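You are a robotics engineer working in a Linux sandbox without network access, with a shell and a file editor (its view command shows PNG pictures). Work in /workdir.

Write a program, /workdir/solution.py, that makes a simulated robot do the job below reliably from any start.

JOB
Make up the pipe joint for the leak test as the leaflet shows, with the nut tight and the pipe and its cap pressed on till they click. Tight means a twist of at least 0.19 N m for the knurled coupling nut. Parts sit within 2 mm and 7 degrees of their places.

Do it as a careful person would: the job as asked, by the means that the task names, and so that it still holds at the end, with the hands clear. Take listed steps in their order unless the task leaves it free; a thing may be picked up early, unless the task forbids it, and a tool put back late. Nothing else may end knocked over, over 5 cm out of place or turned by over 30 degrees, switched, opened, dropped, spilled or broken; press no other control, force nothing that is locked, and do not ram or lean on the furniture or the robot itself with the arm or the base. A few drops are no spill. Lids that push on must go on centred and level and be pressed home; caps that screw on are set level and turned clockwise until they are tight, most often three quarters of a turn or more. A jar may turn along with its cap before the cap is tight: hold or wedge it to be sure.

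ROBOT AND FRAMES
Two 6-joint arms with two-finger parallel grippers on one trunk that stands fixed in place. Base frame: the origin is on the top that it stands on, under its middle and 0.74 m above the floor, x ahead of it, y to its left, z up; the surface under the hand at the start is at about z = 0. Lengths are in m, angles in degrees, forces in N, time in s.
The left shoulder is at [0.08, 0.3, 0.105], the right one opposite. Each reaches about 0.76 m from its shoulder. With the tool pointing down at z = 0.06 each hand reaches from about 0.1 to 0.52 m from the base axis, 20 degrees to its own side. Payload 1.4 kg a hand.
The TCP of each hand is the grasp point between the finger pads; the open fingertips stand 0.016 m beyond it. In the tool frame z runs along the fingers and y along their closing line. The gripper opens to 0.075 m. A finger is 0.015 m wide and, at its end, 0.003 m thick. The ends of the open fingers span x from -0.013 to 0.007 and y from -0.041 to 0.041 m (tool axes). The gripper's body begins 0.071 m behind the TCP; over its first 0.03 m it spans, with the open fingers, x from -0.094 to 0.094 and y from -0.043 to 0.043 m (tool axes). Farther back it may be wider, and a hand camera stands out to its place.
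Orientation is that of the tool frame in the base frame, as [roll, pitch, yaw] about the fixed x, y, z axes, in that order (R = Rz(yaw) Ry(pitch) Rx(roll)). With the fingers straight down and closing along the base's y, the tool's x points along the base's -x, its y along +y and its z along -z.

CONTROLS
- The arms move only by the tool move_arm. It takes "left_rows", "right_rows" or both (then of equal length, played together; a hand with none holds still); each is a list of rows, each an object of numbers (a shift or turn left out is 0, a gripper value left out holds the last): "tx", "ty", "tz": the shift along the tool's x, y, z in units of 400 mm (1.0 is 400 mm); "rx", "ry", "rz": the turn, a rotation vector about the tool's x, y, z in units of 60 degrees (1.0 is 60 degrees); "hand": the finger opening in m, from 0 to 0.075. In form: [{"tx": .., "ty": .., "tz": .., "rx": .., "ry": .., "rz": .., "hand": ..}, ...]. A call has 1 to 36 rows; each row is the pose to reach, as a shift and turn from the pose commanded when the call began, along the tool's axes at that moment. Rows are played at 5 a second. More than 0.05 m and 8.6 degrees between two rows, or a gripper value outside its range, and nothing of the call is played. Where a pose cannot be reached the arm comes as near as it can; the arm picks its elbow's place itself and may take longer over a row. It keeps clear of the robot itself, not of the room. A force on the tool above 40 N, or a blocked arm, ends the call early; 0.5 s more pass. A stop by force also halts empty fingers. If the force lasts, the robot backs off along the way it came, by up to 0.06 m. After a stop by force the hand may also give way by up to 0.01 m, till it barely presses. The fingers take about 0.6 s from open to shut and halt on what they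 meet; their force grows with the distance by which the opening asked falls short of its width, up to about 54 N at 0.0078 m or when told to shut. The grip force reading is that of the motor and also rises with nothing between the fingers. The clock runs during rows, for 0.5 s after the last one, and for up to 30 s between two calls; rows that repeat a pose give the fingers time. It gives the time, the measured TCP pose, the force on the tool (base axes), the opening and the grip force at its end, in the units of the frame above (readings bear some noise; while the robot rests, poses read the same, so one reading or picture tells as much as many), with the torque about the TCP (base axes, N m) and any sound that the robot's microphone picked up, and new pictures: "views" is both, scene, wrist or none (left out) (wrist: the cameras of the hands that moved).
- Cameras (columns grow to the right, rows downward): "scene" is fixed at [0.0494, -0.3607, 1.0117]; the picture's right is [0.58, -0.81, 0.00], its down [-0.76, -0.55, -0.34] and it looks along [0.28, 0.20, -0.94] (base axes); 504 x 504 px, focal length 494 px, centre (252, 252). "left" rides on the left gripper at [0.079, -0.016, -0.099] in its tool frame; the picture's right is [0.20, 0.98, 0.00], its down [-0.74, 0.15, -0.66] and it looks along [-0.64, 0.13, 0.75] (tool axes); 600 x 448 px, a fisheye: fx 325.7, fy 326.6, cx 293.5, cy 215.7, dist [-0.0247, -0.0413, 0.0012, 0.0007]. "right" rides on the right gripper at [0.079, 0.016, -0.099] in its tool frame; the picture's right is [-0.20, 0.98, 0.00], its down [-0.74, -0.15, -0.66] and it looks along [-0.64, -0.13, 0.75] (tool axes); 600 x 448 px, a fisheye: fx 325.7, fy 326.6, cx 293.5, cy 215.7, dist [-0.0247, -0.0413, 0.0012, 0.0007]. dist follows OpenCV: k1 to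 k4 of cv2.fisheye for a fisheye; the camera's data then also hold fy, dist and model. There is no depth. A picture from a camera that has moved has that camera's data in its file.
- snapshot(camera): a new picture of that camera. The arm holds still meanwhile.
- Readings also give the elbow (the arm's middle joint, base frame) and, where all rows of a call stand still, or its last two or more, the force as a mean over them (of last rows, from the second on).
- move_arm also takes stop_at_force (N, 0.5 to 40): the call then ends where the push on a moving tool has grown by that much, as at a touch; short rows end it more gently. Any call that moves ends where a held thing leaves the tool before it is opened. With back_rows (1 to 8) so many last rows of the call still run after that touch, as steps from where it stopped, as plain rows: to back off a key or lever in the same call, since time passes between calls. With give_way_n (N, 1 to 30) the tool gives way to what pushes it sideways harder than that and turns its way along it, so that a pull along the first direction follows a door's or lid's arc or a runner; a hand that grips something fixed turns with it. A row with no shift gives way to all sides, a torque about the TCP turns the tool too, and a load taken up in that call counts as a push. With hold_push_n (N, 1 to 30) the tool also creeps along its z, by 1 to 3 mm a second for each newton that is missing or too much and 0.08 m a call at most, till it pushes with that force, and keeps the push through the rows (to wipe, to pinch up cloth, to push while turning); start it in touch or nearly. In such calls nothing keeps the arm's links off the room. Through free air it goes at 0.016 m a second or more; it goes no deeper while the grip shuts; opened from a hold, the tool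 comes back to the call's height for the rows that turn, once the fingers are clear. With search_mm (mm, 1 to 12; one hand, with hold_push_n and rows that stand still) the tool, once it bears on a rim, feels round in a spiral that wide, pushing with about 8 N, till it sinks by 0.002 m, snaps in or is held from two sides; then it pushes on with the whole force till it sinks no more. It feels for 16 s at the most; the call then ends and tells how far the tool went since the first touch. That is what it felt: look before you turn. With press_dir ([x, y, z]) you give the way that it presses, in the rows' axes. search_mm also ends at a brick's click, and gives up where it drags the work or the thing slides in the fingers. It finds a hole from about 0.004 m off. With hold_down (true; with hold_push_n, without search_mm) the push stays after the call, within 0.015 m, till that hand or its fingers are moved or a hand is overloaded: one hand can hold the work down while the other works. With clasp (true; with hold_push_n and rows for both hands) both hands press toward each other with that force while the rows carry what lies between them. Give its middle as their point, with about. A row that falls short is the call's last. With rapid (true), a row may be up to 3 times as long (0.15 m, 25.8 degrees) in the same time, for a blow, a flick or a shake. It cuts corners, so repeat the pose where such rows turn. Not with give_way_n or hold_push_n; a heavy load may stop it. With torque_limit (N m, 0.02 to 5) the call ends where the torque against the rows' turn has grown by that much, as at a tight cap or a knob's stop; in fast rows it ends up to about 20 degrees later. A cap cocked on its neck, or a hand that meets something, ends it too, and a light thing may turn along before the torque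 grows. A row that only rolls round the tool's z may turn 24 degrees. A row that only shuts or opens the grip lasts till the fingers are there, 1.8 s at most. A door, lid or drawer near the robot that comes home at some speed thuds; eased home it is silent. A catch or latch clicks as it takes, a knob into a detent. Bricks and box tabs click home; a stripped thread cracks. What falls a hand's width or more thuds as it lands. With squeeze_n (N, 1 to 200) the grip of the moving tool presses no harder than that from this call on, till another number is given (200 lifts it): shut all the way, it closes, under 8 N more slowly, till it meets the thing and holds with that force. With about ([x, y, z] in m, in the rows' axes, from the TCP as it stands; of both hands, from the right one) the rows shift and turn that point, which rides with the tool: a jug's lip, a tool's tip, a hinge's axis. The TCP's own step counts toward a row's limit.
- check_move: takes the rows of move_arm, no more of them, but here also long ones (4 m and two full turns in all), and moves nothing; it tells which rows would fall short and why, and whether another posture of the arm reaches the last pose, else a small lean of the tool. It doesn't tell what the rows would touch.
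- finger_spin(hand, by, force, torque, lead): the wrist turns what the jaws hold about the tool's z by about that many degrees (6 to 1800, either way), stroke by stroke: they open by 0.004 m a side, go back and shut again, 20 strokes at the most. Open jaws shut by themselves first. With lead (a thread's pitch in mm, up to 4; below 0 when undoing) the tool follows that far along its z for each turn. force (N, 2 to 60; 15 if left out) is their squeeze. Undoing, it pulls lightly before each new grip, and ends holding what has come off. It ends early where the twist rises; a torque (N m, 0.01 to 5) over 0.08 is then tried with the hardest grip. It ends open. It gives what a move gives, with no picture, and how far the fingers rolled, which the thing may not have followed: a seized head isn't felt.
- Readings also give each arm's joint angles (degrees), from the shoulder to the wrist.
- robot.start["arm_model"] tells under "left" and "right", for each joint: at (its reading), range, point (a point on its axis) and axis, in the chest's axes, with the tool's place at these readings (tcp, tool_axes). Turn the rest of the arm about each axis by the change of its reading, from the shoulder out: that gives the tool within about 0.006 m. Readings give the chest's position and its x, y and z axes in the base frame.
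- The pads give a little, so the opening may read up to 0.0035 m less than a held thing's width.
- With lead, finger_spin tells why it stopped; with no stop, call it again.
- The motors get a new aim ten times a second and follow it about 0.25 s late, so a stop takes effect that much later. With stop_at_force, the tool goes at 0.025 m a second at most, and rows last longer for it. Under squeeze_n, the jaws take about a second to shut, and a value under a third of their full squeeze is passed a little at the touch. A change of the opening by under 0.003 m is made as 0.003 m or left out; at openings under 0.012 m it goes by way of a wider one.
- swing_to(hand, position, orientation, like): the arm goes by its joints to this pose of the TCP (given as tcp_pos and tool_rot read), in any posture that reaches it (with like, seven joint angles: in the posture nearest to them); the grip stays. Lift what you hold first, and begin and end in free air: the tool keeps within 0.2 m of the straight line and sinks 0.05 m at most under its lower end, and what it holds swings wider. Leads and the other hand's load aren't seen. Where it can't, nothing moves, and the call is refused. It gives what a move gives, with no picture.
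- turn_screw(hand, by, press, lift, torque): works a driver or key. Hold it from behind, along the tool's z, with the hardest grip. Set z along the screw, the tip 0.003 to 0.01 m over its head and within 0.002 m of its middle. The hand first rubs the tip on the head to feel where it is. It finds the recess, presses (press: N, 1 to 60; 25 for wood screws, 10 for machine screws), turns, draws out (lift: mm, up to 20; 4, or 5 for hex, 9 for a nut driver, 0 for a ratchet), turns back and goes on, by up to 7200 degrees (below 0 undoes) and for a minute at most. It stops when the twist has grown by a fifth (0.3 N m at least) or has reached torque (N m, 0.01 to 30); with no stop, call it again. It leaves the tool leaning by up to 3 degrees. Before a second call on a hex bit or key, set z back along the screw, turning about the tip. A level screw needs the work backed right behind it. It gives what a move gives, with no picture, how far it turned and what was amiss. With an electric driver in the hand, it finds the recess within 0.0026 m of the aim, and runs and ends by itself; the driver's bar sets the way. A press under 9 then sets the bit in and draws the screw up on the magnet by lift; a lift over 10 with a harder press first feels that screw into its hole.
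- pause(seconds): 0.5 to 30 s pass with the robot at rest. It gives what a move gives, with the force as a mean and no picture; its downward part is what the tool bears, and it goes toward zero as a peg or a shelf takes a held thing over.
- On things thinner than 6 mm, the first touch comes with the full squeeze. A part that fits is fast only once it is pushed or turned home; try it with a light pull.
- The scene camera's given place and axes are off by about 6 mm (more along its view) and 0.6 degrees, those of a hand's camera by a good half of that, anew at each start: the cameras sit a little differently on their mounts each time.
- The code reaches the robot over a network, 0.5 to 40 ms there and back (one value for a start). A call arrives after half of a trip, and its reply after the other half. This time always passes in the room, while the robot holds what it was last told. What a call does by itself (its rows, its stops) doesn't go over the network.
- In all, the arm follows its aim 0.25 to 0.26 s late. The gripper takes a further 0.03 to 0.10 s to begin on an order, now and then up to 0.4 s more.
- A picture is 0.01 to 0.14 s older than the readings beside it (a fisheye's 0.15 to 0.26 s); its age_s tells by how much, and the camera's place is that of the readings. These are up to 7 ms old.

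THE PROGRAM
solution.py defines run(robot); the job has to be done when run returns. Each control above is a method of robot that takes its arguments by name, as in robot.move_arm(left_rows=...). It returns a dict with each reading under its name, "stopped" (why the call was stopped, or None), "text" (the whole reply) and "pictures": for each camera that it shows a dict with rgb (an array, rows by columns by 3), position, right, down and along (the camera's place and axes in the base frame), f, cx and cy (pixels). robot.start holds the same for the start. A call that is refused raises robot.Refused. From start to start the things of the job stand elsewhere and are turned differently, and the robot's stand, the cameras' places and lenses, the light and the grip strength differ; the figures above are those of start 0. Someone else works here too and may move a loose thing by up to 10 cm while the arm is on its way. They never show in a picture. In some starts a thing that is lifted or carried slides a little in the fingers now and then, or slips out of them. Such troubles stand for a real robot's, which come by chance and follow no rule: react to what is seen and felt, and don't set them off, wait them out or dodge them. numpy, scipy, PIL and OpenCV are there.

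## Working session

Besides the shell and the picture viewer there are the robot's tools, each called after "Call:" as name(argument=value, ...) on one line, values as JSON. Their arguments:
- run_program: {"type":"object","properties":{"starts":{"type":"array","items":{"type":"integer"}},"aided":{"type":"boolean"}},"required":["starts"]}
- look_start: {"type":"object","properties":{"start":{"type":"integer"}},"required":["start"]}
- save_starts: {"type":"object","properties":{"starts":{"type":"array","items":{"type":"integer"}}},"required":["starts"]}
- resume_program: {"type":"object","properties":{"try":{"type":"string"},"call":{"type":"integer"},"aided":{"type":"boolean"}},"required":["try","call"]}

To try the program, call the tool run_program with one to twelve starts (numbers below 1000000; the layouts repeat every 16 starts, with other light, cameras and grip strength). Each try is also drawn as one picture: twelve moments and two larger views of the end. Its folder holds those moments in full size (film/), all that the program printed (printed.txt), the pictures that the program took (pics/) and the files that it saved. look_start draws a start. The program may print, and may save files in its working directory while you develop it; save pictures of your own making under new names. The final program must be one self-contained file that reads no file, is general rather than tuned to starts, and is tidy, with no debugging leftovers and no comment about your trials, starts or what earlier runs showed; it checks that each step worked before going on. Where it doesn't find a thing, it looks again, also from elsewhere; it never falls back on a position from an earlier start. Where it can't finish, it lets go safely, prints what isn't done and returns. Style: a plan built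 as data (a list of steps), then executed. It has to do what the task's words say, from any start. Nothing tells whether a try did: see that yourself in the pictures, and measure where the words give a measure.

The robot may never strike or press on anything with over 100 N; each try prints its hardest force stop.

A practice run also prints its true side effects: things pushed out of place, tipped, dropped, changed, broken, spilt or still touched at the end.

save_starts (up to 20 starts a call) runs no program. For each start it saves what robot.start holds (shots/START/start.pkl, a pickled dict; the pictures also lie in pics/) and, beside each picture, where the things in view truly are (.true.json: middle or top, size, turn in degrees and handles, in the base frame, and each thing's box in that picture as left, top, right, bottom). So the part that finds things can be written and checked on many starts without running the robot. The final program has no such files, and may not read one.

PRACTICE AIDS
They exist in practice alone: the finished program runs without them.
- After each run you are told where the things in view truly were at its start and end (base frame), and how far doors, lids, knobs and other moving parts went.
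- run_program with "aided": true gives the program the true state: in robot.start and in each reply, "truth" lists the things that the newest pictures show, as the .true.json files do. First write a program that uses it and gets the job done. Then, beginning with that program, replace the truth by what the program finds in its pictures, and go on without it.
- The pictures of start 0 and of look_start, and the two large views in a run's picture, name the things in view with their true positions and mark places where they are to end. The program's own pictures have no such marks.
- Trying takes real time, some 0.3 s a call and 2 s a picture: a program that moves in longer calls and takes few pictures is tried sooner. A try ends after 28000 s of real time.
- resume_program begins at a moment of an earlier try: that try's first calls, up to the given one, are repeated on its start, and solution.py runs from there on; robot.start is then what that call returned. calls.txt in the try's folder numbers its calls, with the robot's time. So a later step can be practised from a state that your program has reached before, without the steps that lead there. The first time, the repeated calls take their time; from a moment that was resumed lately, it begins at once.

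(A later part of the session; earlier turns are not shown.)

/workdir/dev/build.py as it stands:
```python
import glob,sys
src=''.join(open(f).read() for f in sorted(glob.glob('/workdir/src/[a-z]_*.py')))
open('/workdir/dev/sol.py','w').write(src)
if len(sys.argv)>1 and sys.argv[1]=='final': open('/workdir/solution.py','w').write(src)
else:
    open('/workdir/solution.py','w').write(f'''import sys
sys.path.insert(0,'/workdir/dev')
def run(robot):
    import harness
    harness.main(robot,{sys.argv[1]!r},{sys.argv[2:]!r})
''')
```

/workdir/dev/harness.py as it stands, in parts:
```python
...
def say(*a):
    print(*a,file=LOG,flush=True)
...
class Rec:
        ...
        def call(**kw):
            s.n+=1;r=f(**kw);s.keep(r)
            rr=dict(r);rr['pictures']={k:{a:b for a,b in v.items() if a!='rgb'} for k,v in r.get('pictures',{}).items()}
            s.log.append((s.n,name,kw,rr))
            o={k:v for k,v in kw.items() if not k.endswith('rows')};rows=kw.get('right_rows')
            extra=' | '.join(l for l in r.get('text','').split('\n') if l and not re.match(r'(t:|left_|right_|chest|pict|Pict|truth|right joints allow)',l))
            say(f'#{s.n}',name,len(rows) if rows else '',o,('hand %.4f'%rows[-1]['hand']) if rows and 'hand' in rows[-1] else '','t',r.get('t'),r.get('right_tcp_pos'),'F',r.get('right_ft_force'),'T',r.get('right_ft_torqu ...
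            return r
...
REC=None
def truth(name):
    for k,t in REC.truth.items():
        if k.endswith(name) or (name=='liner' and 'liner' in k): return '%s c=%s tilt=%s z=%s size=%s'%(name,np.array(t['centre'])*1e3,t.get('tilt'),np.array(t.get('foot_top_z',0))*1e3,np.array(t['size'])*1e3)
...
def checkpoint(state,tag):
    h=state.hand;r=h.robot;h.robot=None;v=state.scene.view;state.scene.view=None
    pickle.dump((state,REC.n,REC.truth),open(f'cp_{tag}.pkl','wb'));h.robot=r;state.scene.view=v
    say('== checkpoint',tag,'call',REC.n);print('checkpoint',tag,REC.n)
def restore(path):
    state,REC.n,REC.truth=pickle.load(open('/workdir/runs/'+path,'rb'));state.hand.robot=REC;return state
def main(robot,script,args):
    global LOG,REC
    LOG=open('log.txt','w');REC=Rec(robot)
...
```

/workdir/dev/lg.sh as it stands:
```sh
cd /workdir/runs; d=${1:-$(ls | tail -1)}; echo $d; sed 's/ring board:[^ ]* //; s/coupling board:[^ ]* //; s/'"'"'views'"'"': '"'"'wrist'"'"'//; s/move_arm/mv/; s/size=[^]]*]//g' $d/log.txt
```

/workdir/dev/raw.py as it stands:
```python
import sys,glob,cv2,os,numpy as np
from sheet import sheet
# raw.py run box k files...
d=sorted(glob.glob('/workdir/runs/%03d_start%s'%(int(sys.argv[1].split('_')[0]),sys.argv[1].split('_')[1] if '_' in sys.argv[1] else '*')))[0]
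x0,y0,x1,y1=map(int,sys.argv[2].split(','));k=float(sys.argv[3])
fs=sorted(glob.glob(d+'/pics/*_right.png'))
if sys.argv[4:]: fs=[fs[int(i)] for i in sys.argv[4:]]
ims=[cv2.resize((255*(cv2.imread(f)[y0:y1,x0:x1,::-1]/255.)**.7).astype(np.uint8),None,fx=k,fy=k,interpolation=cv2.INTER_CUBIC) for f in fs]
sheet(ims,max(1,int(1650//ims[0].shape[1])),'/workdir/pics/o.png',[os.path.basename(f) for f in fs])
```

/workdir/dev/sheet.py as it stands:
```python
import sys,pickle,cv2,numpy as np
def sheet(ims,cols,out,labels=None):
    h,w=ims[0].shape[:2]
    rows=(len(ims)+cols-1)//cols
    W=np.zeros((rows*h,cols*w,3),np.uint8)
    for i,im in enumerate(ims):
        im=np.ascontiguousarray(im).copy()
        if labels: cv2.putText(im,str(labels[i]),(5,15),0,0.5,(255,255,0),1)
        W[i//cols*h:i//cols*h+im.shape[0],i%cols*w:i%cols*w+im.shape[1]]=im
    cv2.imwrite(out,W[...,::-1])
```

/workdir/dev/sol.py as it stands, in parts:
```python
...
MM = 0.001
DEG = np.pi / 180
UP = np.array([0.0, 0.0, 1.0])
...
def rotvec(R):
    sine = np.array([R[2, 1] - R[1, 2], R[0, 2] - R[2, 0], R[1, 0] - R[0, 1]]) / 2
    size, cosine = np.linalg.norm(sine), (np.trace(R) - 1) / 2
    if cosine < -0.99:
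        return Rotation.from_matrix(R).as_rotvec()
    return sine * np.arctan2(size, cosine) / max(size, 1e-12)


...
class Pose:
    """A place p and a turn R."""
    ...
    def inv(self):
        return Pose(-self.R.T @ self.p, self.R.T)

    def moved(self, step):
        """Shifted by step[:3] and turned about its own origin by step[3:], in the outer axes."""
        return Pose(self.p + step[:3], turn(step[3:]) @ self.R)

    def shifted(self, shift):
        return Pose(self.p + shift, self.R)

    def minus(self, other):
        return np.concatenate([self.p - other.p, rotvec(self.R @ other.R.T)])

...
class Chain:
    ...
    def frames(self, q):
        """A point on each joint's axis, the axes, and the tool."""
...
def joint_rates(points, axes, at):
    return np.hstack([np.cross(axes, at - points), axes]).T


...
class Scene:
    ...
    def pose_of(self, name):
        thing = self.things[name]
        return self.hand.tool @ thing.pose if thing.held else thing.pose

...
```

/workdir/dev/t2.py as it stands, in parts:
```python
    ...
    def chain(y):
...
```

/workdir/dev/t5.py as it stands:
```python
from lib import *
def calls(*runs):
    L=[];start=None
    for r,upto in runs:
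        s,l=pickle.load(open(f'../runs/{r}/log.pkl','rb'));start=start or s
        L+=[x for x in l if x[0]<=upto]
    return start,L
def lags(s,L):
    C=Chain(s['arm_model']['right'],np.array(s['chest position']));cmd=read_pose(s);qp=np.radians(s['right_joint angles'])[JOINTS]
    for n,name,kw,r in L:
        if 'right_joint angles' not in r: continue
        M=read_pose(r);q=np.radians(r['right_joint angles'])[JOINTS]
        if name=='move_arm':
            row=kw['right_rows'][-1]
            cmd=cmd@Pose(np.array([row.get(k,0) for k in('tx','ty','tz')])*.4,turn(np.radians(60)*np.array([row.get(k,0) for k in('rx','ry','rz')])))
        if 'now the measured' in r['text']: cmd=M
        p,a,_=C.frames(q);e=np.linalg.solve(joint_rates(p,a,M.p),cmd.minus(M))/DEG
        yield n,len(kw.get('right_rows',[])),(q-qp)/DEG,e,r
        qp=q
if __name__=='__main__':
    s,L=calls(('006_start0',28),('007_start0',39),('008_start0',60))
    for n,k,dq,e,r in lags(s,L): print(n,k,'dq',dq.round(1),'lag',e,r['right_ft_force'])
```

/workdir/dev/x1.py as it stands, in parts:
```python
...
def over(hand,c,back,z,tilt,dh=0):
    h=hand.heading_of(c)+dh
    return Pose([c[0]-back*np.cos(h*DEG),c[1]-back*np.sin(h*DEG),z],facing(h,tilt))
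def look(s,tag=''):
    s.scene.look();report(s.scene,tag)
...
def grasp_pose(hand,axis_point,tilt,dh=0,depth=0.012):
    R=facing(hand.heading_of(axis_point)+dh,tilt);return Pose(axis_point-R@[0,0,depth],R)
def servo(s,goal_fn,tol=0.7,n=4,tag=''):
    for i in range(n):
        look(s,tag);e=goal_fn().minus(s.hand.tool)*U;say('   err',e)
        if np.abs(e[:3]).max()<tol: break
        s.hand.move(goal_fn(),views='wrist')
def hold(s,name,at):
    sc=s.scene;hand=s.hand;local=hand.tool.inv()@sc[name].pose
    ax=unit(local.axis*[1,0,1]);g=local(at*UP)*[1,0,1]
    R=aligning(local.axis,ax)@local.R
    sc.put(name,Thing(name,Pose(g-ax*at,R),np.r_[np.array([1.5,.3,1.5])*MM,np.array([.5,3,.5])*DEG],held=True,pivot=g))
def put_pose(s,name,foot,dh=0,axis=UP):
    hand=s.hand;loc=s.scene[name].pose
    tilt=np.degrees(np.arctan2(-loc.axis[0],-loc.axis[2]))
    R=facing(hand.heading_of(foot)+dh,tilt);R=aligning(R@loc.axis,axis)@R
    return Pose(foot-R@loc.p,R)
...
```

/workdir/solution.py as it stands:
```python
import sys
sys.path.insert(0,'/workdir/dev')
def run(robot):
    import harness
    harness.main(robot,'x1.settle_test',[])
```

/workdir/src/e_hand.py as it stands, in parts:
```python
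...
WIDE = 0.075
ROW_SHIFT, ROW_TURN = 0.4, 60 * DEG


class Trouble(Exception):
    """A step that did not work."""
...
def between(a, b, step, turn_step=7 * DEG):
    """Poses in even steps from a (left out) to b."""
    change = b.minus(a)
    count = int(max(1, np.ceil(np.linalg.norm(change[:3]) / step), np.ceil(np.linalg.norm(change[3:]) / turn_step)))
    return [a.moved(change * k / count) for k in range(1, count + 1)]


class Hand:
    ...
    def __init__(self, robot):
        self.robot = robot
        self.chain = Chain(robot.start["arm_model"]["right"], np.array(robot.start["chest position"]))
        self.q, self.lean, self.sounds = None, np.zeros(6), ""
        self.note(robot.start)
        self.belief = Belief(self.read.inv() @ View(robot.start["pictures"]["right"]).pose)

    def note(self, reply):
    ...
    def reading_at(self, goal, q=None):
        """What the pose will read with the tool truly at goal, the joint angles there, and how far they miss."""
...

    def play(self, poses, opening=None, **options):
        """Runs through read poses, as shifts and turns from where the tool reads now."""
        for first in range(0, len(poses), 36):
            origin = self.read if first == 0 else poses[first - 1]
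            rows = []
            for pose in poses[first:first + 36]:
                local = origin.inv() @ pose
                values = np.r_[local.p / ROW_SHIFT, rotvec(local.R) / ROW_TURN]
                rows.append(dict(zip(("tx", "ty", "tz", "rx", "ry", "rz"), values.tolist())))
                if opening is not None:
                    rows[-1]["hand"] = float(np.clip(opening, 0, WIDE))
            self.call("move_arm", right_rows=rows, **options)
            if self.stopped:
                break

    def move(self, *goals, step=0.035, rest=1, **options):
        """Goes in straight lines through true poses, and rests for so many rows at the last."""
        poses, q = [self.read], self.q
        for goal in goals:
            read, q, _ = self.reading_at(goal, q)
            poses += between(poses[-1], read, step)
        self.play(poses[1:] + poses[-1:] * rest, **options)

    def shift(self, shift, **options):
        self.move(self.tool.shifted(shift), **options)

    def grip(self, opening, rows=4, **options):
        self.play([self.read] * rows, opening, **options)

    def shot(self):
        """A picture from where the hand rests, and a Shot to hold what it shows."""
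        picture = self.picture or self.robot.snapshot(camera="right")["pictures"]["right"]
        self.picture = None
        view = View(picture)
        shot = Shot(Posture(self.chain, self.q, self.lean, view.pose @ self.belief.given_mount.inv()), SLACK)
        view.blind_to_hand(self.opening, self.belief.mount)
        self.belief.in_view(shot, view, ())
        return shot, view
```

Call:
resume_program(try="007_start0", call=39)

```text
start 0: the program ran to its end; ended at 76 s after 0 calls; force stops 0; side effects: none; picture: runs/010_start0/film.png
truly, at the start (base frame, m): fitting stand middle [0.38, -0.2, 0.043], turned -90.0 degrees; rubber seal middle [0.35, 0.04, 0.023], turned -90.0 degrees; thrust ring middle [0.382, 0.107, 0.014], turned 161.0 degrees; grip ring middle [0.44, 0.04, 0.023], turned -90.0 degrees; pipe liner middle [0.44, 0.12, 0.022], turned -90.0 degrees; marked pipe middle [0.434, -0.521, 0.068], turned -91.0 degrees; knurled coupling nut middle [0.346, -0.444, 0.029], turned -91.0 degrees; push-on cap middle [0.436, -0.44, 0.031], turned -91.0 degrees; coupling board middle [0.385, -0.48, 0.014], turned -91.0 degrees; pipe joint leaflet middle [0.62, -0.204, 0.133], turned -92.0 degrees; ring board middle [0.395, 0.08, 0.012], turned -90.0 degrees
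truly, at the end (base frame, m): fitting stand middle [0.38, -0.2, 0.043], turned -90.0 degrees; rubber seal middle [0.35, 0.04, 0.023], turned -90.0 degrees; thrust ring middle [0.382, 0.107, 0.014], turned 161.0 degrees; grip ring middle [0.44, 0.04, 0.023], turned -90.0 degrees; pipe liner middle [0.44, 0.12, 0.022], turned -90.0 degrees; marked pipe middle [0.367, -0.2, 0.1], turned -45.0 degrees; knurled coupling nut middle [0.346, -0.444, 0.029], turned -91.0 degrees; push-on cap middle [0.436, -0.44, 0.031], turned -91.0 degrees; ring board middle [0.395, 0.08, 0.012], turned -90.0 degrees; pipe joint leaflet middle [0.62, -0.204, 0.133], turned -92.0 degrees; coupling board middle [0.385, -0.48, 0.014], turned -91.0 degrees
le "/workdir/dev/harness.py", line 57, in main
    getattr(importlib.import_module(name),fn or 'run')(REC,*args)
    ~~~~~~~~~~~~~~~~~~~~~~~~~~~~~~~~~~~~~~~~~~~~~~~~~~^^^^^^^^^^^
  File "/workdir/dev/x1.py", line 123, in settle_test
    st,L=t5.calls(('006_start0',28),('007_start0',39))
         ~~~~~~~~^^^^^^^^^^^^^^^^^^^^^^^^^^^^^^^^^^^^^
  File "/workdir/dev/t5.py", line 5, in calls
    s,l=pickle.load(open(f'../runs/{r}/log.pkl','rb'));start=start or s
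                    ~~~~^^^^^^^^^^^^^^^^^^^^^^^^^^^^^
FileNotFoundError: [Errno 2] No such file or directory: '../runs/006_start0/log.pkl'
```

```bash
cd /workdir/dev; bash lg.sh | grep -v '^#'
```

```text
010_start0
Traceback (most recent call last):
  File "/workdir/dev/harness.py", line 57, in main
    getattr(importlib.import_module(name),fn or 'run')(REC,*args)
    ~~~~~~~~~~~~~~~~~~~~~~~~~~~~~~~~~~~~~~~~~~~~~~~~~~^^^^^^^^^^^
  File "/workdir/dev/x1.py", line 123, in settle_test
    st,L=t5.calls(('006_start0',28),('007_start0',39))
         ~~~~~~~~^^^^^^^^^^^^^^^^^^^^^^^^^^^^^^^^^^^^^
  File "/workdir/dev/t5.py", line 5, in calls
    s,l=pickle.load(open(f'../runs/{r}/log.pkl','rb'));start=start or s
                    ~~~~^^^^^^^^^^^^^^^^^^^^^^^^^^^^^
FileNotFoundError: [Errno 2] No such file or directory: '../runs/006_start0/log.pkl'
```

```bash
cd /workdir/dev; sed -i "s#'../runs/#'/workdir/runs/#" t5.py
```

```text
(no output)
```

Call:
resume_program(try="007_start0", call=39)

```text
start 0: the program ran to its end; ended at 318 s after 65 calls; force stops 0; side effects: none; picture: runs/011_start0/film.png
truly, at the start (base frame, m): fitting stand middle [0.38, -0.2, 0.043], turned -90.0 degrees; rubber seal middle [0.35, 0.04, 0.023], turned -90.0 degrees; thrust ring middle [0.382, 0.107, 0.014], turned 161.0 degrees; grip ring middle [0.44, 0.04, 0.023], turned -90.0 degrees; pipe liner middle [0.44, 0.12, 0.022], turned -90.0 degrees; marked pipe middle [0.434, -0.521, 0.068], turned -91.0 degrees; knurled coupling nut middle [0.346, -0.444, 0.029], turned -91.0 degrees; push-on cap middle [0.436, -0.44, 0.031], turned -91.0 degrees; coupling board middle [0.385, -0.48, 0.014], turned -91.0 degrees; pipe joint leaflet middle [0.62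, -0.204, 0.133], turned -92.0 degrees; ring board middle [0.395, 0.08, 0.012], turned -90.0 degrees
truly, at the end (base frame, m): fitting stand middle [0.38, -0.2, 0.043], turned -90.0 degrees; rubber seal middle [0.35, 0.04, 0.023], turned -90.0 degrees; thrust ring middle [0.382, 0.107, 0.014], turned 161.0 degrees; grip ring middle [0.44, 0.04, 0.023], turned -90.0 degrees; pipe liner middle [0.44, 0.12, 0.022], turned -90.0 degrees; marked pipe middle [0.367, -0.2, 0.1], turned -45.0 degrees; knurled coupling nut middle [0.346, -0.444, 0.029], turned -91.0 degrees; push-on cap middle [0.436, -0.44, 0.031], turned -91.0 degrees; ring board middle [0.395, 0.08, 0.012], turned -90.0 degrees; pipe joint leaflet middle [0.62, -0.204, 0.133], turned -92.0 degrees; coupling board middle [0.385, -0.48, 0.014], turned -91.0 degrees
```

```bash
cd /workdir/dev; bash lg.sh | grep -v '^#'
```

```text
011_start0
RES plain mean [ 0.05 -1.06 -0.78 -0.03 -0.1   0.07] std [0.79 0.68 1.6  0.05 0.21 0.03]
RES alt8 mean [-0.46 -0.23 -0.44 -0.09  0.05  0.11] std [0.38 0.36 0.38 0.04 0.1  0.11]
RES alt16 mean [-0.45 -0.09 -0.81 -0.09  0.1   0.1 ] std [0.34 0.4  0.5  0.04 0.07 0.1 ]
RES slow16 mean [-0.43 -0.4  -0.62 -0.2   0.06  0.11] std [0.3  0.2  0.59 0.1  0.05 0.1 ]
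RES wob12 mean [-0.47 -0.18 -0.29 -0.05  0.04  0.14] std [0.53 0.39 0.22 0.12 0.1  0.1 ]
RES wob24 mean [-0.47 -0.47 -0.01 -0.09  0.08  0.08] std [0.44 0.37 0.44 0.1  0.11 0.11]
RES above mean [-0.26 -0.19 -0.27 -0.01  0.22  0.09] std [0.41 0.4  0.28 0.07 0.03 0.05]
RES alt30 mean [-0.65 -0.43 -0.22 -0.07  0.04  0.06] std [0.19 0.2  0.5  0.08 0.05 0.11]
```

```bash
cd /workdir; python - <<'E'
s=open('src/e_hand.py').read()
s=s.replace('''ROW_SHIFT, ROW_TURN = 0.4, 60 * DEG
''','''ROW_SHIFT, ROW_TURN = 0.4, 60 * DEG
# How far each joint trails its command against friction.
FRICTION = np.array([0.25, 0.3, 0.4, 0.4, 0.35, 0.3]) * DEG
''')
s=s.replace('''        self.note(robot.start)
''','''        self.note(robot.start)
        self.command = self.read
''')
a=s.index('    def play(');b=s.index('    def shot(')
s=s[:a]+'''    def play(self, poses, opening=None, **options):
        """Commands a run of read poses, one to a row."""
        for first in range(0, len(poses), 36):
            rows, batch = [], poses[first:first + 36]
            for pose in batch:
                local = self.command.inv() @ pose
                values = np.r_[local.p / ROW_SHIFT, rotvec(local.R) / ROW_TURN]
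                rows.append(dict(zip(("tx", "ty", "tz", "rx", "ry", "rz"), values.tolist())))
                if opening is not None:
                    rows[-1]["hand"] = float(np.clip(opening, 0, WIDE))
            self.call("move_arm", right_rows=rows, **options)
            self.command = self.read if "now the measured" in self.text else batch[-1]
            if self.stopped:
                break

    def path(self, goals, step):
        poses, q = [self.command], self.q
        for goal in goals:
            read, q, _ = self.reading_at(goal, q)
            poses += between(poses[-1], read, step)
        return poses[1:], q

    def move(self, *goals, step=0.035, rest=1, **options):
        """Goes in straight lines through true poses, and rests for so many rows at the last."""
        poses, _ = self.path(goals, step)
        self.play(poses + poses[-1:] * rest, **options)

    def ease(self, *goals, step=0.003, shake=3.0, steady=(0, 0, 0.01), free=True, **options):
        """Like move, but shakes the joints out of their friction on the way, about a steady point of the tool."""
        poses, q = self.path(goals, step)
        points, axes, tool = self.chain.frames(q)
        patterns = FRICTION * (1 - 2 * np.indices([2] * 6).reshape(6, -1).T)
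        quietest = patterns[np.linalg.norm(patterns @ joint_rates(points, axes, tool(steady))[:3].T, axis=1).argmin()]
        twitch = shake * joint_rates(points, axes, tool.p) @ quietest
        sizes = [1] * len(poses) + [1, 0.8, 0.65, 0.5, 0.35, 0.2, 0, 0]
        poses += poses[-1:] * 8
        self.play([pose.moved(twitch * size * (-1) ** k) for k, (pose, size) in enumerate(zip(poses, sizes))], **options)
        if free and not self.stopped:
            self.command = self.command.moved(0.5 * self.read.minus(self.command))

    def shift(self, shift, **options):
        self.move(self.tool.shifted(shift), **options)

    def grip(self, opening, rows=4, **options):
        self.play([self.command] * rows, opening, **options)

'''+s[b:]
open('src/e_hand.py','w').write(s)
s=open('dev/harness.py').read()
s=s.replace("state.hand.robot=REC;return state","state.hand.robot=REC\n    if not hasattr(state.hand,'command'): state.hand.command=state.hand.read\n    return state")
open('dev/harness.py','w').write(s)
s=open('dev/x1.py').read()
s=s.replace("        s.hand.move(goal_fn(),views='wrist')\ndef hold","        s.hand.ease(goal_fn(),views='wrist')\ndef hold")
s+='''
def seal3(robot):
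    s=restore('007_start0/cp_pipe_in.pkl');hand,sc=s.hand,s.scene
    g=lambda:grasp_pose(hand,sc['seal'].pose(0.003*UP),20,depth=0.008)
    hand.move(over(hand,sc['stand'].pose.p,0.08,0.19,20),g().shifted([0,0,0.12]),g().shifted([0,0,0.03]),views='wrist');look(s)
    hand.ease(g().shifted(0.012*UP),views='wrist',step=0.01,opening=0.05);look(s)
    hand.ease(g(),views='wrist');servo(s,g,0.6)
    checkpoint(s,'seal_around')
    hand.grip(0,squeeze_n=200,views='wrist');say(truth('seal'))
    hold(s,'seal',0.003);look(s);checkpoint(s,'seal_grip')
    for dz in (.003,.005,.02):
        hand.ease(hand.tool.shifted(dz*UP),step=0.002,views='wrist');look(s,'lifted');say(truth('seal'),sc.pose_of('seal').p*1e3,sc['seal'].pose.axis)
        if hand.stopped: return
    p=lambda z:put_pose(s,'seal',sc['pipe'].pose(z*UP))
    hand.move(Pose(np.r_[hand.tool.p[:2]*.8+p(.14).p[:2]*.2,p(.14).p[2]],hand.tool.R),p(.14),views='wrist');look(s)
    hand.ease(p(.126),views='wrist');servo(s,lambda:p(.126),.5);say(truth('seal'),truth('pipe'))
    checkpoint(s,'seal_over')
    for z in (.119,.114,.106,.09):
        hand.ease(p(z),step=0.002,free=False,views='wrist');look(s,str(z));say('   ',(sc['pipe'].pose.inv()@sc.pose_of('seal')).p*1e3,truth('seal'))
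    checkpoint(s,'seal_end')
    hand.grip(0.05,views='wrist');say(truth('seal'))
    hand.move(over(hand,sc['stand'].pose.p,0.04,0.19,20),views='wrist');say(truth('seal'))
'''
open('dev/x1.py','w').write(s)
E
python dev/build.py x1.seal3
```

```text
(no output)
```

Call:
resume_program(try="007_start0", call=39, aided=true)

```text
start 0: the program ran to its end; ended at 146 s after 23 calls; force stops 0; side effects: none; picture: runs/012_start0/film.png
truly, at the start (base frame, m): fitting stand middle [0.38, -0.2, 0.043], turned -90.0 degrees; rubber seal middle [0.35, 0.04, 0.023], turned -90.0 degrees; thrust ring middle [0.382, 0.107, 0.014], turned 161.0 degrees; grip ring middle [0.44, 0.04, 0.023], turned -90.0 degrees; pipe liner middle [0.44, 0.12, 0.022], turned -90.0 degrees; marked pipe middle [0.434, -0.521, 0.068], turned -91.0 degrees; knurled coupling nut middle [0.346, -0.444, 0.029], turned -91.0 degrees; push-on cap middle [0.436, -0.44, 0.031], turned -91.0 degrees; coupling board middle [0.385, -0.48, 0.014], turned -91.0 degrees; pipe joint leaflet middle [0.62, -0.204, 0.133], turned -92.0 degrees; ring board middle [0.395, 0.08, 0.012], turned -90.0 degrees
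truly, at the end (base frame, m): fitting stand middle [0.38, -0.2, 0.043], turned -90.0 degrees; rubber seal middle [0.586, 0.57, -0.614], turned 7.0 degrees; thrust ring middle [0.466, 0.153, 0.006], turned 166.0 degrees; grip ring middle [0.52, -0.18, 0.055], turned -103.0 degrees; pipe liner middle [0.572, -0.095, 0.054], turned -67.0 degrees; marked pipe middle [0.367, -0.2, 0.1], turned -46.0 degrees; knurled coupling nut middle [0.346, -0.444, 0.029], turned -91.0 degrees; push-on cap middle [0.436, -0.44, 0.031], turned -91.0 degrees; ring board middle [0.471, -0.143, 0.057], turned -87.0 degrees; coupling board middle [0.385, -0.48, 0.014], turned -91.0 degrees; pipe joint leaflet middle [0.656, -0.203, 0.133], turned -96.0 degrees
checkpoint seal_around 46
checkpoint seal_grip 47
checkpoint seal_over 56
checkpoint seal_end 60
```

```bash
cd /workdir/dev; bash lg.sh | sed 's/ nut:[^ ]*//; s/ cap:[^ ]*//; s/ liner:[^ ]*//; s/grip ring:[^ ]*//'
```

```text
012_start0
#40 mv 14 {}  t 79.5 [0.356, 0.0389, 0.0677] F [-0.7, 0.3, 0.4] T [-0.06, -0.01, -0.05] o 0.0745 0.1 
   look  slack [-0.16  0.11 -0.05 -0.01 -0.02  0.01] seal:0.85/128 
#41 mv 10 {} hand 0.0500 t 82.2 [0.3516, 0.0416, 0.0456] F [0.3, 1.0, 0.7] T [0.0, 0.0, 0.0] o 0.0498 0.1 
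   look  slack [-0.32  0.45  0.02 -0.09  0.05  0.1 ] seal:0.82/134 
#42 mv 13 {}  t 85.6 [0.3502, 0.0395, 0.0317] F [-0.9, -1.2, -0.1] T [0.03, -0.02, 0.02] o 0.0498 0.1 
   look  slack [-0.33 -0.04  0.2  -0.06  0.01  0.06] seal:0.74/125
   err [-0.98 -0.11 -1.45 -0.07  0.13 -0.08]
#43 mv 9 {}  t 88.1 [0.35, 0.0394, 0.0316] F [-0.8, -1.1, 0.3] T [-0.04, 0.0, -0.01] o 0.0498 0.0 
   look  slack [-0.24 -0.07  0.18 -0.09 -0.    0.03] seal:0.72/124
   err [-0.73  0.14 -1.47 -0.03  0.02  0.13]
#44 mv 9 {}  t 90.6 [0.3497, 0.0404, 0.0311] F [-0.4, -0.8, 0.1] T [-0.03, 0.02, 0.04] o 0.0498 0.0 
   look  slack [-0.03 -0.01  0.07 -0.07  0.03 -0.01] seal:0.83/142
   err [-0.58 -0.87 -0.87 -0.11 -0.1   0.03]
#45 mv 9 {}  t 93.2 [0.3492, 0.0397, 0.0293] F [-1.1, -1.0, 0.3] T [-0.03, 0.0, 0.0] o 0.0498 0.0 
   look  slack [-0.24  0.27  0.2  -0.05 -0.    0.06] seal:0.76/129
   err [-0.08 -0.22  0.7   0.1   0.22  0.15]
#46 mv 9 {}  t 95.7 [0.3489, 0.0388, 0.0301] F [-0.9, -0.9, -0.3] T [-0.02, -0.04, -0.02] o 0.0498 0.1 
== checkpoint seal_around call 46
#47 mv 4 {'squeeze_n': 200, } hand 0.0000 t 97.2 [0.3494, 0.0396, 0.0315] F [0.0, 0.5, 0.3] T [0.0, -0.03, 0.01] o 0.0319 53.8 
seal c=[351.  40.  24.] tilt=0 z=[21. 26.] 
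   look  slack [ 0.48 -0.29  0.13  0.03 -0.01 -0.05] seal:0.82/136 
== checkpoint seal_grip call 47
#48 mv 11 {}  t 100.2 [0.3494, 0.0399, 0.0327] F [-3.0, -2.2, -0.7] T [0.06, -0.03, -0.03] o 0.0315 53.7 
   look lifted slack [ 0.38 -0.11  0.08  0.03 -0.04  0.03] seal:0.59/97 
seal c=[350.  41.  24.] tilt=5 z=[19. 28.]  [364.97  43.91  20.85] [-0.31 -0.   -0.95]
#49 mv 11 {}  t 103.1 [0.3482, 0.0402, 0.0361] F [2.2, 1.1, -0.2] T [-0.01, 0.08, 0.03] o 0.0289 53.7 
   look lifted slack [ 0.69 -0.34  0.01 -0.07  0.04 -0.  ] seal:0.02/3 
seal c=[346.  39.  37.] tilt=136 z=[20. 53.]  [364.51  43.45  24.27] [-0.31 -0.   -0.95]
#50 mv 18 {}  t 107.4 [0.3448, 0.0348, 0.0481] F [-1.3, -0.5, -2.4] T [-0.02, 0.01, -0.02] o 0.0289 53.7 
   look lifted slack [-0.37  0.24 -0.95 -0.1   0.17  0.09] seal:0.02/4 
seal c=[342.  34.  49.] tilt=137 z=[31. 66.]  [359.41  38.69  34.63] [-0.31 -0.   -0.95]
#51 mv 12 {}  t 110.6 [0.3793, -0.1887, 0.1964] F [3.2, 3.5, 2.2] T [-0.03, 0.08, 0.02] o 0.0285 53.6 heard: thud, thud
   look  slack [ 0.82  0.89  0.26  0.11 -0.04 -0.02] stand:0.54/67 seal:0.00/0  pipe:0.77/110
#52 mv 13 {}  t 114.0 [0.3858, -0.1913, 0.1883] F [3.9, 1.8, 0.9] T [0.05, 0.03, -0.01] o 0.0285 53.4 
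   look  slack [ 1.59  0.52  1.05  0.26 -0.13 -0.01] stand:0.47/49 seal:0.00/1  pipe:0.83/123
   err [-24.09 -11.94 -13.54  -3.94   6.8   -0.21]
#53 mv 14 {}  t 117.6 [0.3866, -0.1915, 0.1855] F [4.5, 2.7, 1.6] T [0.05, -0.11, 0.02] o 0.0285 53.3 
   look  slack [ 2.02  1.77  1.44  0.27 -0.26  0.07] stand:0.50/51  pipe:0.87/129
   err [-25.3  -12.48 -11.88  -3.42   6.97  -0.2 ]
#54 mv 14 {}  t 121.2 [0.3862, -0.1917, 0.1851] F [6.7, 4.0, 3.4] T [0.03, -0.09, -0.04] o 0.0285 54.4 
   look  slack [ 2.16  2.27  1.31  0.3  -0.3   0.09] stand:0.50/52  pipe:0.89/131
   err [-25.03 -12.56 -12.17  -3.14   6.92  -0.28]
#55 mv 13 {}  t 124.5 [0.3859, -0.1921, 0.1852] F [7.1, 4.5, 4.3] T [0.06, -0.03, 0.02] o 0.0285 54.0 
   look  slack [ 2.52  2.08  1.61  0.36 -0.35  0.08] stand:0.49/50  pipe:0.88/130
   err [-25.   -12.62 -12.45  -3.43   6.83  -0.5 ]
#56 mv 13 {}  t 127.9 [0.3855, -0.1924, 0.1847] F [8.2, 4.9, 4.6] T [0.1, -0.14, 0.01] o 0.0285 54.1 
seal c=[ 586.  570. -614.] tilt=0 z=[-617. -612.]  pipe c=[ 367. -200.  100.] tilt=0 z=[ 40. 160.] 
== checkpoint seal_over call 56
#57 mv 18 {}  t 132.1 [0.3852, -0.1934, 0.1828] F [8.6, 5.7, 8.0] T [0.08, -0.28, 0.01] o 0.0285 54.0 
   look 0.119 slack [ 3.07  2.64  2.3   0.37 -0.48  0.15] stand:0.46/45  pipe:0.91/135
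    [ 26.67  12.46 138.  ] seal c=[ 586.  570. -614.] tilt=0 z=[-617. -612.] 
#58 mv 11 {}  t 135.0 [0.3858, -0.1939, 0.1817] F [10.6, 6.4, 10.2] T [0.12, -0.19, 0.01] o 0.0285 53.6 
   look 0.114 slack [ 3.16  1.94  2.19  0.33 -0.44  0.13] stand:0.45/43  pipe:0.96/141
    [ 27.52  11.77 137.28] seal c=[ 586.  570. -614.] tilt=0 z=[-617. -612.] 
#59 mv 13 {}  t 138.4 [0.3871, -0.1943, 0.1788] F [9.8, 4.7, 12.2] T [0.14, -0.24, 0.04] o 0.0285 54.0 
   look 0.106 slack [ 3.14  1.44  2.45  0.31 -0.41  0.11] stand:0.43/39  pipe:0.92/135
    [ 29.04  11.35 135.24] seal c=[ 586.  570. -614.] tilt=0 z=[-617. -612.] 
#60 mv 17 {}  t 142.6 [0.3889, -0.1968, 0.1716] F [8.5, 5.1, 13.9] T [0.03, -0.27, -0.07] o 0.0285 53.6 
   look 0.09 slack [-0.09 -0.09 -0.02 -0.01  0.03 -0.04] stand:0.13/15  pipe:0.13/21
    [ 28.     7.22 125.98] seal c=[ 586.  570. -614.] tilt=0 z=[-617. -612.] 
== checkpoint seal_end call 60
#61 mv 4 {} hand 0.0500 t 144.4 [0.3912, -0.2033, 0.1628] F [11.3, 3.9, 9.6] T [0.1, -0.12, -0.07] o 0.0498 0.1 
seal c=[ 586.  570. -614.] tilt=0 z=[-617. -612.] 
#62 mv 3 {}  t 145.5 [0.2917, -0.2343, 0.1819] F [-1.3, 0.1, 0.3] T [0.05, -0.13, -0.05] o 0.0498 0.1 
seal c=[ 586.  570. -614.] tilt=0 z=[-617. -612.] 
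```

```bash
cd /workdir/dev; ls ../runs/012_start0/pics/*.png | head -12; python raw.py 12 210,110,390,290 3 5 6 7 8 9 10
```

```text
../runs/012_start0/pics/055_right.png
../runs/012_start0/pics/056_right.png
../runs/012_start0/pics/057_right.png
../runs/012_start0/pics/059_right.png
../runs/012_start0/pics/060_right.png
../runs/012_start0/pics/062_right.png
../runs/012_start0/pics/063_right.png
../runs/012_start0/pics/065_right.png
../runs/012_start0/pics/066_right.png
../runs/012_start0/pics/067_right.png
../runs/012_start0/pics/069_right.png
../runs/012_start0/pics/070_right.png
```

View /workdir/pics/o.png

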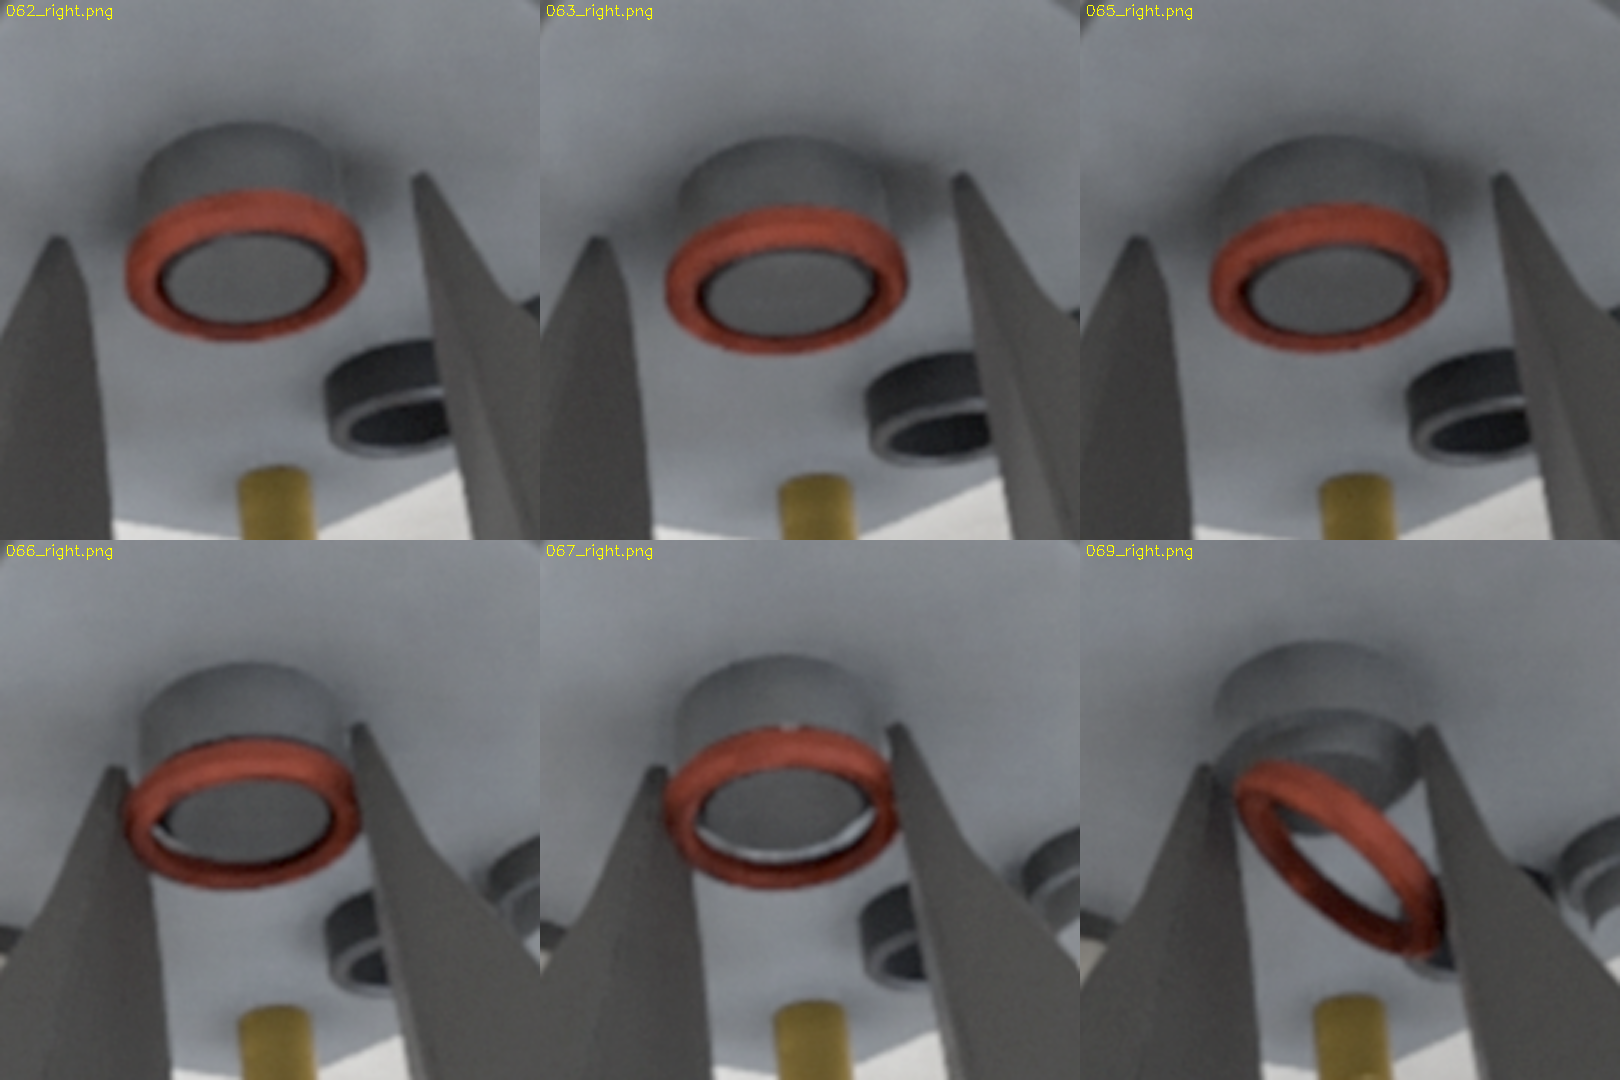

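```bash
cd /workdir; cat >> dev/x1.py <<'E'
def seal4(robot,o,dz='0',sq='200'):
    s=restore('012_start0/cp_seal_around.pkl');hand,sc=s.hand,s.scene
    if float(dz): hand.ease(hand.tool.shifted(float(dz)*MM*UP))
    hand.grip(0.038);hand.grip(float(o)*MM,squeeze_n=float(sq),views='wrist');say(truth('seal'))
    hand.ease(hand.tool.shifted(0.012*UP),step=0.003,shake=2,views='wrist');say(truth('seal'))
    for i in range(6):
        hand.grip(None,rows=10,views='wrist');say(truth('seal'))
        if hand.stopped: return
E
python dev/build.py x1.seal4 33 2
```

```text
(no output)
```

Call:
resume_program(try="012_start0", call=46, aided=true)

```text
start 0: the program ran to its end; ended at 120 s after 10 calls; force stops 0; side effects: cf seal is still touched; picture: runs/013_start0/film.png
truly, at the start (base frame, m): fitting stand middle [0.38, -0.2, 0.043], turned -90.0 degrees; rubber seal middle [0.35, 0.04, 0.023], turned -90.0 degrees; thrust ring middle [0.382, 0.107, 0.014], turned 161.0 degrees; grip ring middle [0.44, 0.04, 0.023], turned -90.0 degrees; pipe liner middle [0.44, 0.12, 0.022], turned -90.0 degrees; marked pipe middle [0.434, -0.521, 0.068], turned -91.0 degrees; knurled coupling nut middle [0.346, -0.444, 0.029], turned -91.0 degrees; push-on cap middle [0.436, -0.44, 0.031], turned -91.0 degrees; coupling board middle [0.385, -0.48, 0.014], turned -91.0 degrees; pipe joint leaflet middle [0.62, -0.204, 0.133], turned -92.0 degrees; ring board middle [0.395, 0.08, 0.012], turned -90.0 degrees
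truly, at the end (base frame, m): fitting stand middle [0.38, -0.2, 0.043], turned -90.0 degrees; rubber seal middle [0.351, 0.04, 0.031], turned -89.0 degrees; thrust ring middle [0.382, 0.107, 0.014], turned 161.0 degrees; grip ring middle [0.44, 0.04, 0.023], turned -90.0 degrees; pipe liner middle [0.44, 0.12, 0.022], turned -90.0 degrees; marked pipe middle [0.367, -0.2, 0.1], turned -45.0 degrees; knurled coupling nut middle [0.346, -0.444, 0.029], turned -91.0 degrees; push-on cap middle [0.436, -0.44, 0.031], turned -91.0 degrees; ring board middle [0.395, 0.08, 0.012], turned -90.0 degrees; pipe joint leaflet middle [0.62, -0.204, 0.133], turned -92.0 degrees
```

```bash
cd /workdir/dev; bash lg.sh
```

```text
013_start0
#47 mv 9 {}  t 98.3 [0.3489, 0.0391, 0.0316] F [-0.4, -0.8, -0.2] T [0.01, 0.03, 0.0] o 0.0498 0.1 
#48 mv 4 {} hand 0.0380 t 99.8 [0.3492, 0.04, 0.0328] F [0.0, -0.3, 0.3] T [-0.01, -0.01, 0.03] o 0.0376 0.1 
#49 mv 4 {'squeeze_n': 200.0, } hand 0.0330 t 101.4 [0.3494, 0.0398, 0.0329] F [-0.1, -0.8, 0.5] T [0.02, -0.02, 0.01] o 0.0327 1.1 
seal c=[351.  39.  23.] tilt=0 z=[20. 25.] 
#50 mv 13 {}  t 104.5 [0.3497, 0.0394, 0.0451] F [-1.3, -0.4, -0.3] T [0.03, 0.0, -0.04] o 0.0327 0.5 
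seal c=[351.  39.  30.] tilt=1 z=[27. 33.] 
#51 mv 10 {}  t 107.1 [0.3498, 0.0395, 0.0452] F [-1.2, -1.7, -0.5] T [0.0, 0.0, 0.0] o 0.0327 0.6 
seal c=[351.  39.  30.] tilt=1 z=[27. 33.] 
#52 mv 10 {}  t 109.6 [0.3498, 0.0395, 0.0452] F [-0.2, -1.2, -0.7] T [0.0, 0.0, 0.02] o 0.0327 0.1 
seal c=[351.  39.  30.] tilt=1 z=[27. 33.] 
#53 mv 10 {}  t 112.1 [0.3499, 0.0396, 0.0453] F [-1.2, -0.6, -0.3] T [0.03, 0.02, -0.01] o 0.0327 0.6 
seal c=[351.  40.  30.] tilt=1 z=[27. 33.] 
#54 mv 10 {}  t 114.7 [0.3499, 0.0396, 0.0454] F [-2.1, -0.6, -1.0] T [0.02, 0.0, 0.01] o 0.0327 0.6 
seal c=[351.  40.  30.] tilt=1 z=[28. 33.] 
#55 mv 10 {}  t 117.2 [0.35, 0.0397, 0.0455] F [-0.4, -0.1, -0.4] T [0.01, -0.02, 0.0] o 0.0327 0.8 
seal c=[351.  40.  30.] tilt=1 z=[28. 33.] 
#56 mv 10 {}  t 119.8 [0.35, 0.0397, 0.0455] F [-0.3, -0.9, -0.2] T [-0.01, -0.03, 0.01] o 0.0327 0.8 
seal c=[351.  40.  31.] tilt=1 z=[28. 33.] 
```

```bash
cd /workdir; cat >> dev/x1.py <<'E'
def seal5(robot):
    s=restore('012_start0/cp_seal_around.pkl');hand,sc=s.hand,s.scene
    hand.ease(hand.tool.shifted(1*MM*UP))
    hand.grip(0.038);hand.grip(0,squeeze_n=1,rows=12,views='wrist');say(truth('seal'))
    hand.grip(None,rows=10,views='wrist');say(truth('seal'))
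    hand.ease(hand.tool.shifted(0.012*UP),step=0.003,shake=2,views='wrist');say(truth('seal'))
    for sq in (1,1,2,2,3,3,4,4,6,6,9,9):
        hand.grip(0,rows=15,squeeze_n=sq,views='wrist');say(truth('seal'))
        if hand.stopped or hand.opening<0.03: return
E
python dev/build.py x1.seal5
```

```text
(no output)
```

Call:
resume_program(try="012_start0", call=46, aided=true)

```text
start 0: the program ran to its end; ended at 114 s after 6 calls; force stops 0; side effects: none; picture: runs/014_start0/film.png
truly, at the start (base frame, m): fitting stand middle [0.38, -0.2, 0.043], turned -90.0 degrees; rubber seal middle [0.35, 0.04, 0.023], turned -90.0 degrees; thrust ring middle [0.382, 0.107, 0.014], turned 161.0 degrees; grip ring middle [0.44, 0.04, 0.023], turned -90.0 degrees; pipe liner middle [0.44, 0.12, 0.022], turned -90.0 degrees; marked pipe middle [0.434, -0.521, 0.068], turned -91.0 degrees; knurled coupling nut middle [0.346, -0.444, 0.029], turned -91.0 degrees; push-on cap middle [0.436, -0.44, 0.031], turned -91.0 degrees; coupling board middle [0.385, -0.48, 0.014], turned -91.0 degrees; pipe joint leaflet middle [0.62, -0.204, 0.133], turned -92.0 degrees; ring board middle [0.395, 0.08, 0.012], turned -90.0 degrees
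truly, at the end (base frame, m): fitting stand middle [0.38, -0.2, 0.043], turned -90.0 degrees; rubber seal middle [0.351, 0.04, 0.023], turned -87.0 degrees; thrust ring middle [0.382, 0.107, 0.014], turned 161.0 degrees; grip ring middle [0.44, 0.04, 0.023], turned -90.0 degrees; pipe liner middle [0.44, 0.12, 0.022], turned -90.0 degrees; marked pipe middle [0.367, -0.2, 0.1], turned -45.0 degrees; knurled coupling nut middle [0.346, -0.444, 0.029], turned -91.0 degrees; push-on cap middle [0.436, -0.44, 0.031], turned -91.0 degrees; ring board middle [0.395, 0.08, 0.012], turned -90.0 degrees; pipe joint leaflet middle [0.62, -0.204, 0.133], turned -92.0 degrees
```

```bash
cd /workdir/dev; bash lg.sh
```

```text
014_start0
#47 mv 9 {}  t 98.3 [0.3498, 0.0397, 0.0309] F [0.5, 0.3, 0.2] T [0.0, 0.03, -0.01] o 0.0498 0.1 
#48 mv 4 {} hand 0.0380 t 99.6 [0.3494, 0.04, 0.0309] F [0.7, 1.1, 0.6] T [0.02, 0.01, 0.03] o 0.0376 0.1 
#49 mv 12 {'squeeze_n': 1, } hand 0.0000 t 102.9 [0.3492, 0.0401, 0.0309] F [-3.2, -3.9, 0.7] T [0.05, -0.05, 0.01] o 0.0323 5.6 
seal c=[351.  40.  23.] tilt=0 z=[20. 25.] 
#50 mv 10 {}  t 106.3 [0.3506, 0.039, 0.0311] F [-1.7, -1.1, -0.1] T [0.03, -0.01, -0.05] o 0.0323 5.4 
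seal c=[351.  40.  23.] tilt=0 z=[20. 25.] 
#51 mv 13 {}  t 110.8 [0.3508, 0.0383, 0.044] F [-2.9, -2.9, -0.9] T [0.03, -0.04, -0.04] o 0.0 22.9 stopped in row 13 (right hand): the held thing left the tool; the commanded pose is now the measured one
seal c=[351.  40.  23.] tilt=0 z=[20. 25.] 
#52 mv 15 {'squeeze_n': 1, } hand 0.0000 t 114.4 [0.3505, 0.0386, 0.0441] F [0.5, 0.2, -0.5] T [-0.03, 0.0, 0.01] o 0.0 23.3 
seal c=[351.  40.  23.] tilt=0 z=[20. 25.] 
```

```bash
cd /workdir; cat >> dev/x1.py <<'E'
def seal6(robot,o):
    s=restore('012_start0/cp_seal_around.pkl');hand,sc=s.hand,s.scene
    hand.ease(hand.tool.shifted(0*MM*UP))
    hand.grip(0.038);hand.grip(float(o)*MM,views='wrist');say(truth('seal'))
    G=hand.command
    for i in range(1,11):
        hand.play([G.shifted(i*1.5*MM*UP)],views='wrist');say(truth('seal'))
        if hand.stopped: return
    for i in range(3):
        hand.grip(None,rows=15,views='wrist');say(truth('seal'))
E
python dev/build.py x1.seal6 32.2
```

```text
(no output)
```

Call:
resume_program(try="012_start0", call=46, aided=true)

```text
start 0: the program ran to its end; ended at 105 s after 8 calls; force stops 0; side effects: cf seal is still touched; picture: runs/015_start0/film.png
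truly, at the start (base frame, m): fitting stand middle [0.38, -0.2, 0.043], turned -90.0 degrees; rubber seal middle [0.35, 0.04, 0.023], turned -90.0 degrees; thrust ring middle [0.382, 0.107, 0.014], turned 161.0 degrees; grip ring middle [0.44, 0.04, 0.023], turned -90.0 degrees; pipe liner middle [0.44, 0.12, 0.022], turned -90.0 degrees; marked pipe middle [0.434, -0.521, 0.068], turned -91.0 degrees; knurled coupling nut middle [0.346, -0.444, 0.029], turned -91.0 degrees; push-on cap middle [0.436, -0.44, 0.031], turned -91.0 degrees; coupling board middle [0.385, -0.48, 0.014], turned -91.0 degrees; pipe joint leaflet middle [0.62, -0.204, 0.133], turned -92.0 degrees; ring board middle [0.395, 0.08, 0.012], turned -90.0 degrees
truly, at the end (base frame, m): fitting stand middle [0.38, -0.2, 0.043], turned -90.0 degrees; rubber seal middle [0.35, 0.04, 0.023], turned -86.0 degrees; thrust ring middle [0.382, 0.107, 0.014], turned 161.0 degrees; grip ring middle [0.44, 0.04, 0.023], turned -90.0 degrees; pipe liner middle [0.44, 0.12, 0.022], turned -90.0 degrees; marked pipe middle [0.367, -0.2, 0.1], turned -45.0 degrees; knurled coupling nut middle [0.346, -0.444, 0.029], turned -91.0 degrees; push-on cap middle [0.436, -0.44, 0.031], turned -91.0 degrees; ring board middle [0.395, 0.08, 0.012], turned -90.0 degrees; pipe joint leaflet middle [0.62, -0.204, 0.133], turned -92.0 degrees
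```

```bash
cd /workdir/dev; bash lg.sh; python raw.py 15 220,120,380,270 2.5
```

```text
015_start0
#47 mv 9 {}  t 98.3 [0.349, 0.0393, 0.0301] F [-0.5, -0.9, -0.1] T [0.01, 0.02, 0.0] o 0.0498 0.1 
#48 mv 4 {} hand 0.0380 t 99.8 [0.3491, 0.0392, 0.0302] F [-0.2, -0.1, -0.1] T [0.02, 0.01, -0.01] o 0.0376 0.1 
#49 mv 4 {} hand 0.0322 t 101.0 [0.3493, 0.0393, 0.0305] F [-1.2, -1.5, -0.7] T [0.0, -0.03, 0.02] o 0.0319 51.6 stopped in row 3 (right hand): the held thing left the tool; the commanded pose is now the measured one
seal c=[351.  40.  23.] tilt=0 z=[20. 25.] 
#50 mv 1 {}  t 101.7 [0.3492, 0.039, 0.0307] F [0.3, 0.5, -0.6] T [0.03, 0.01, -0.02] o 0.0319 51.9 
seal c=[351.  39.  23.] tilt=0 z=[20. 25.] 
#51 mv 1 {}  t 102.5 [0.3493, 0.0392, 0.0315] F [-1.7, -1.8, -0.6] T [-0.01, -0.02, -0.02] o 0.0319 51.9 
seal c=[351.  40.  24.] tilt=0 z=[21. 27.] 
#52 mv 1 {}  t 103.7 [0.3492, 0.0394, 0.0334] F [-2.5, -3.3, -0.9] T [0.07, -0.04, 0.01] o 0.0319 0.8 
seal c=[350.  40.  23.] tilt=0 z=[21. 26.] 
#53 mv 1 {}  t 104.5 [0.3487, 0.0392, 0.0336] F [-0.2, -0.8, 0.1] T [0.05, -0.06, 0.02] o 0.0323 2.8 
seal c=[350.  39.  23.] tilt=0 z=[21. 26.] 
#54 mv 1 {}  t 105.3 [0.3488, 0.0394, 0.0357] F [1.7, 1.4, 0.1] T [0.01, -0.01, -0.02] o 0.0319 0.0 stopped in row 1 (right hand): the held thing left the tool; the commanded pose is now the measured one
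seal c=[350.  40.  23.] tilt=0 z=[20. 25.] 
```

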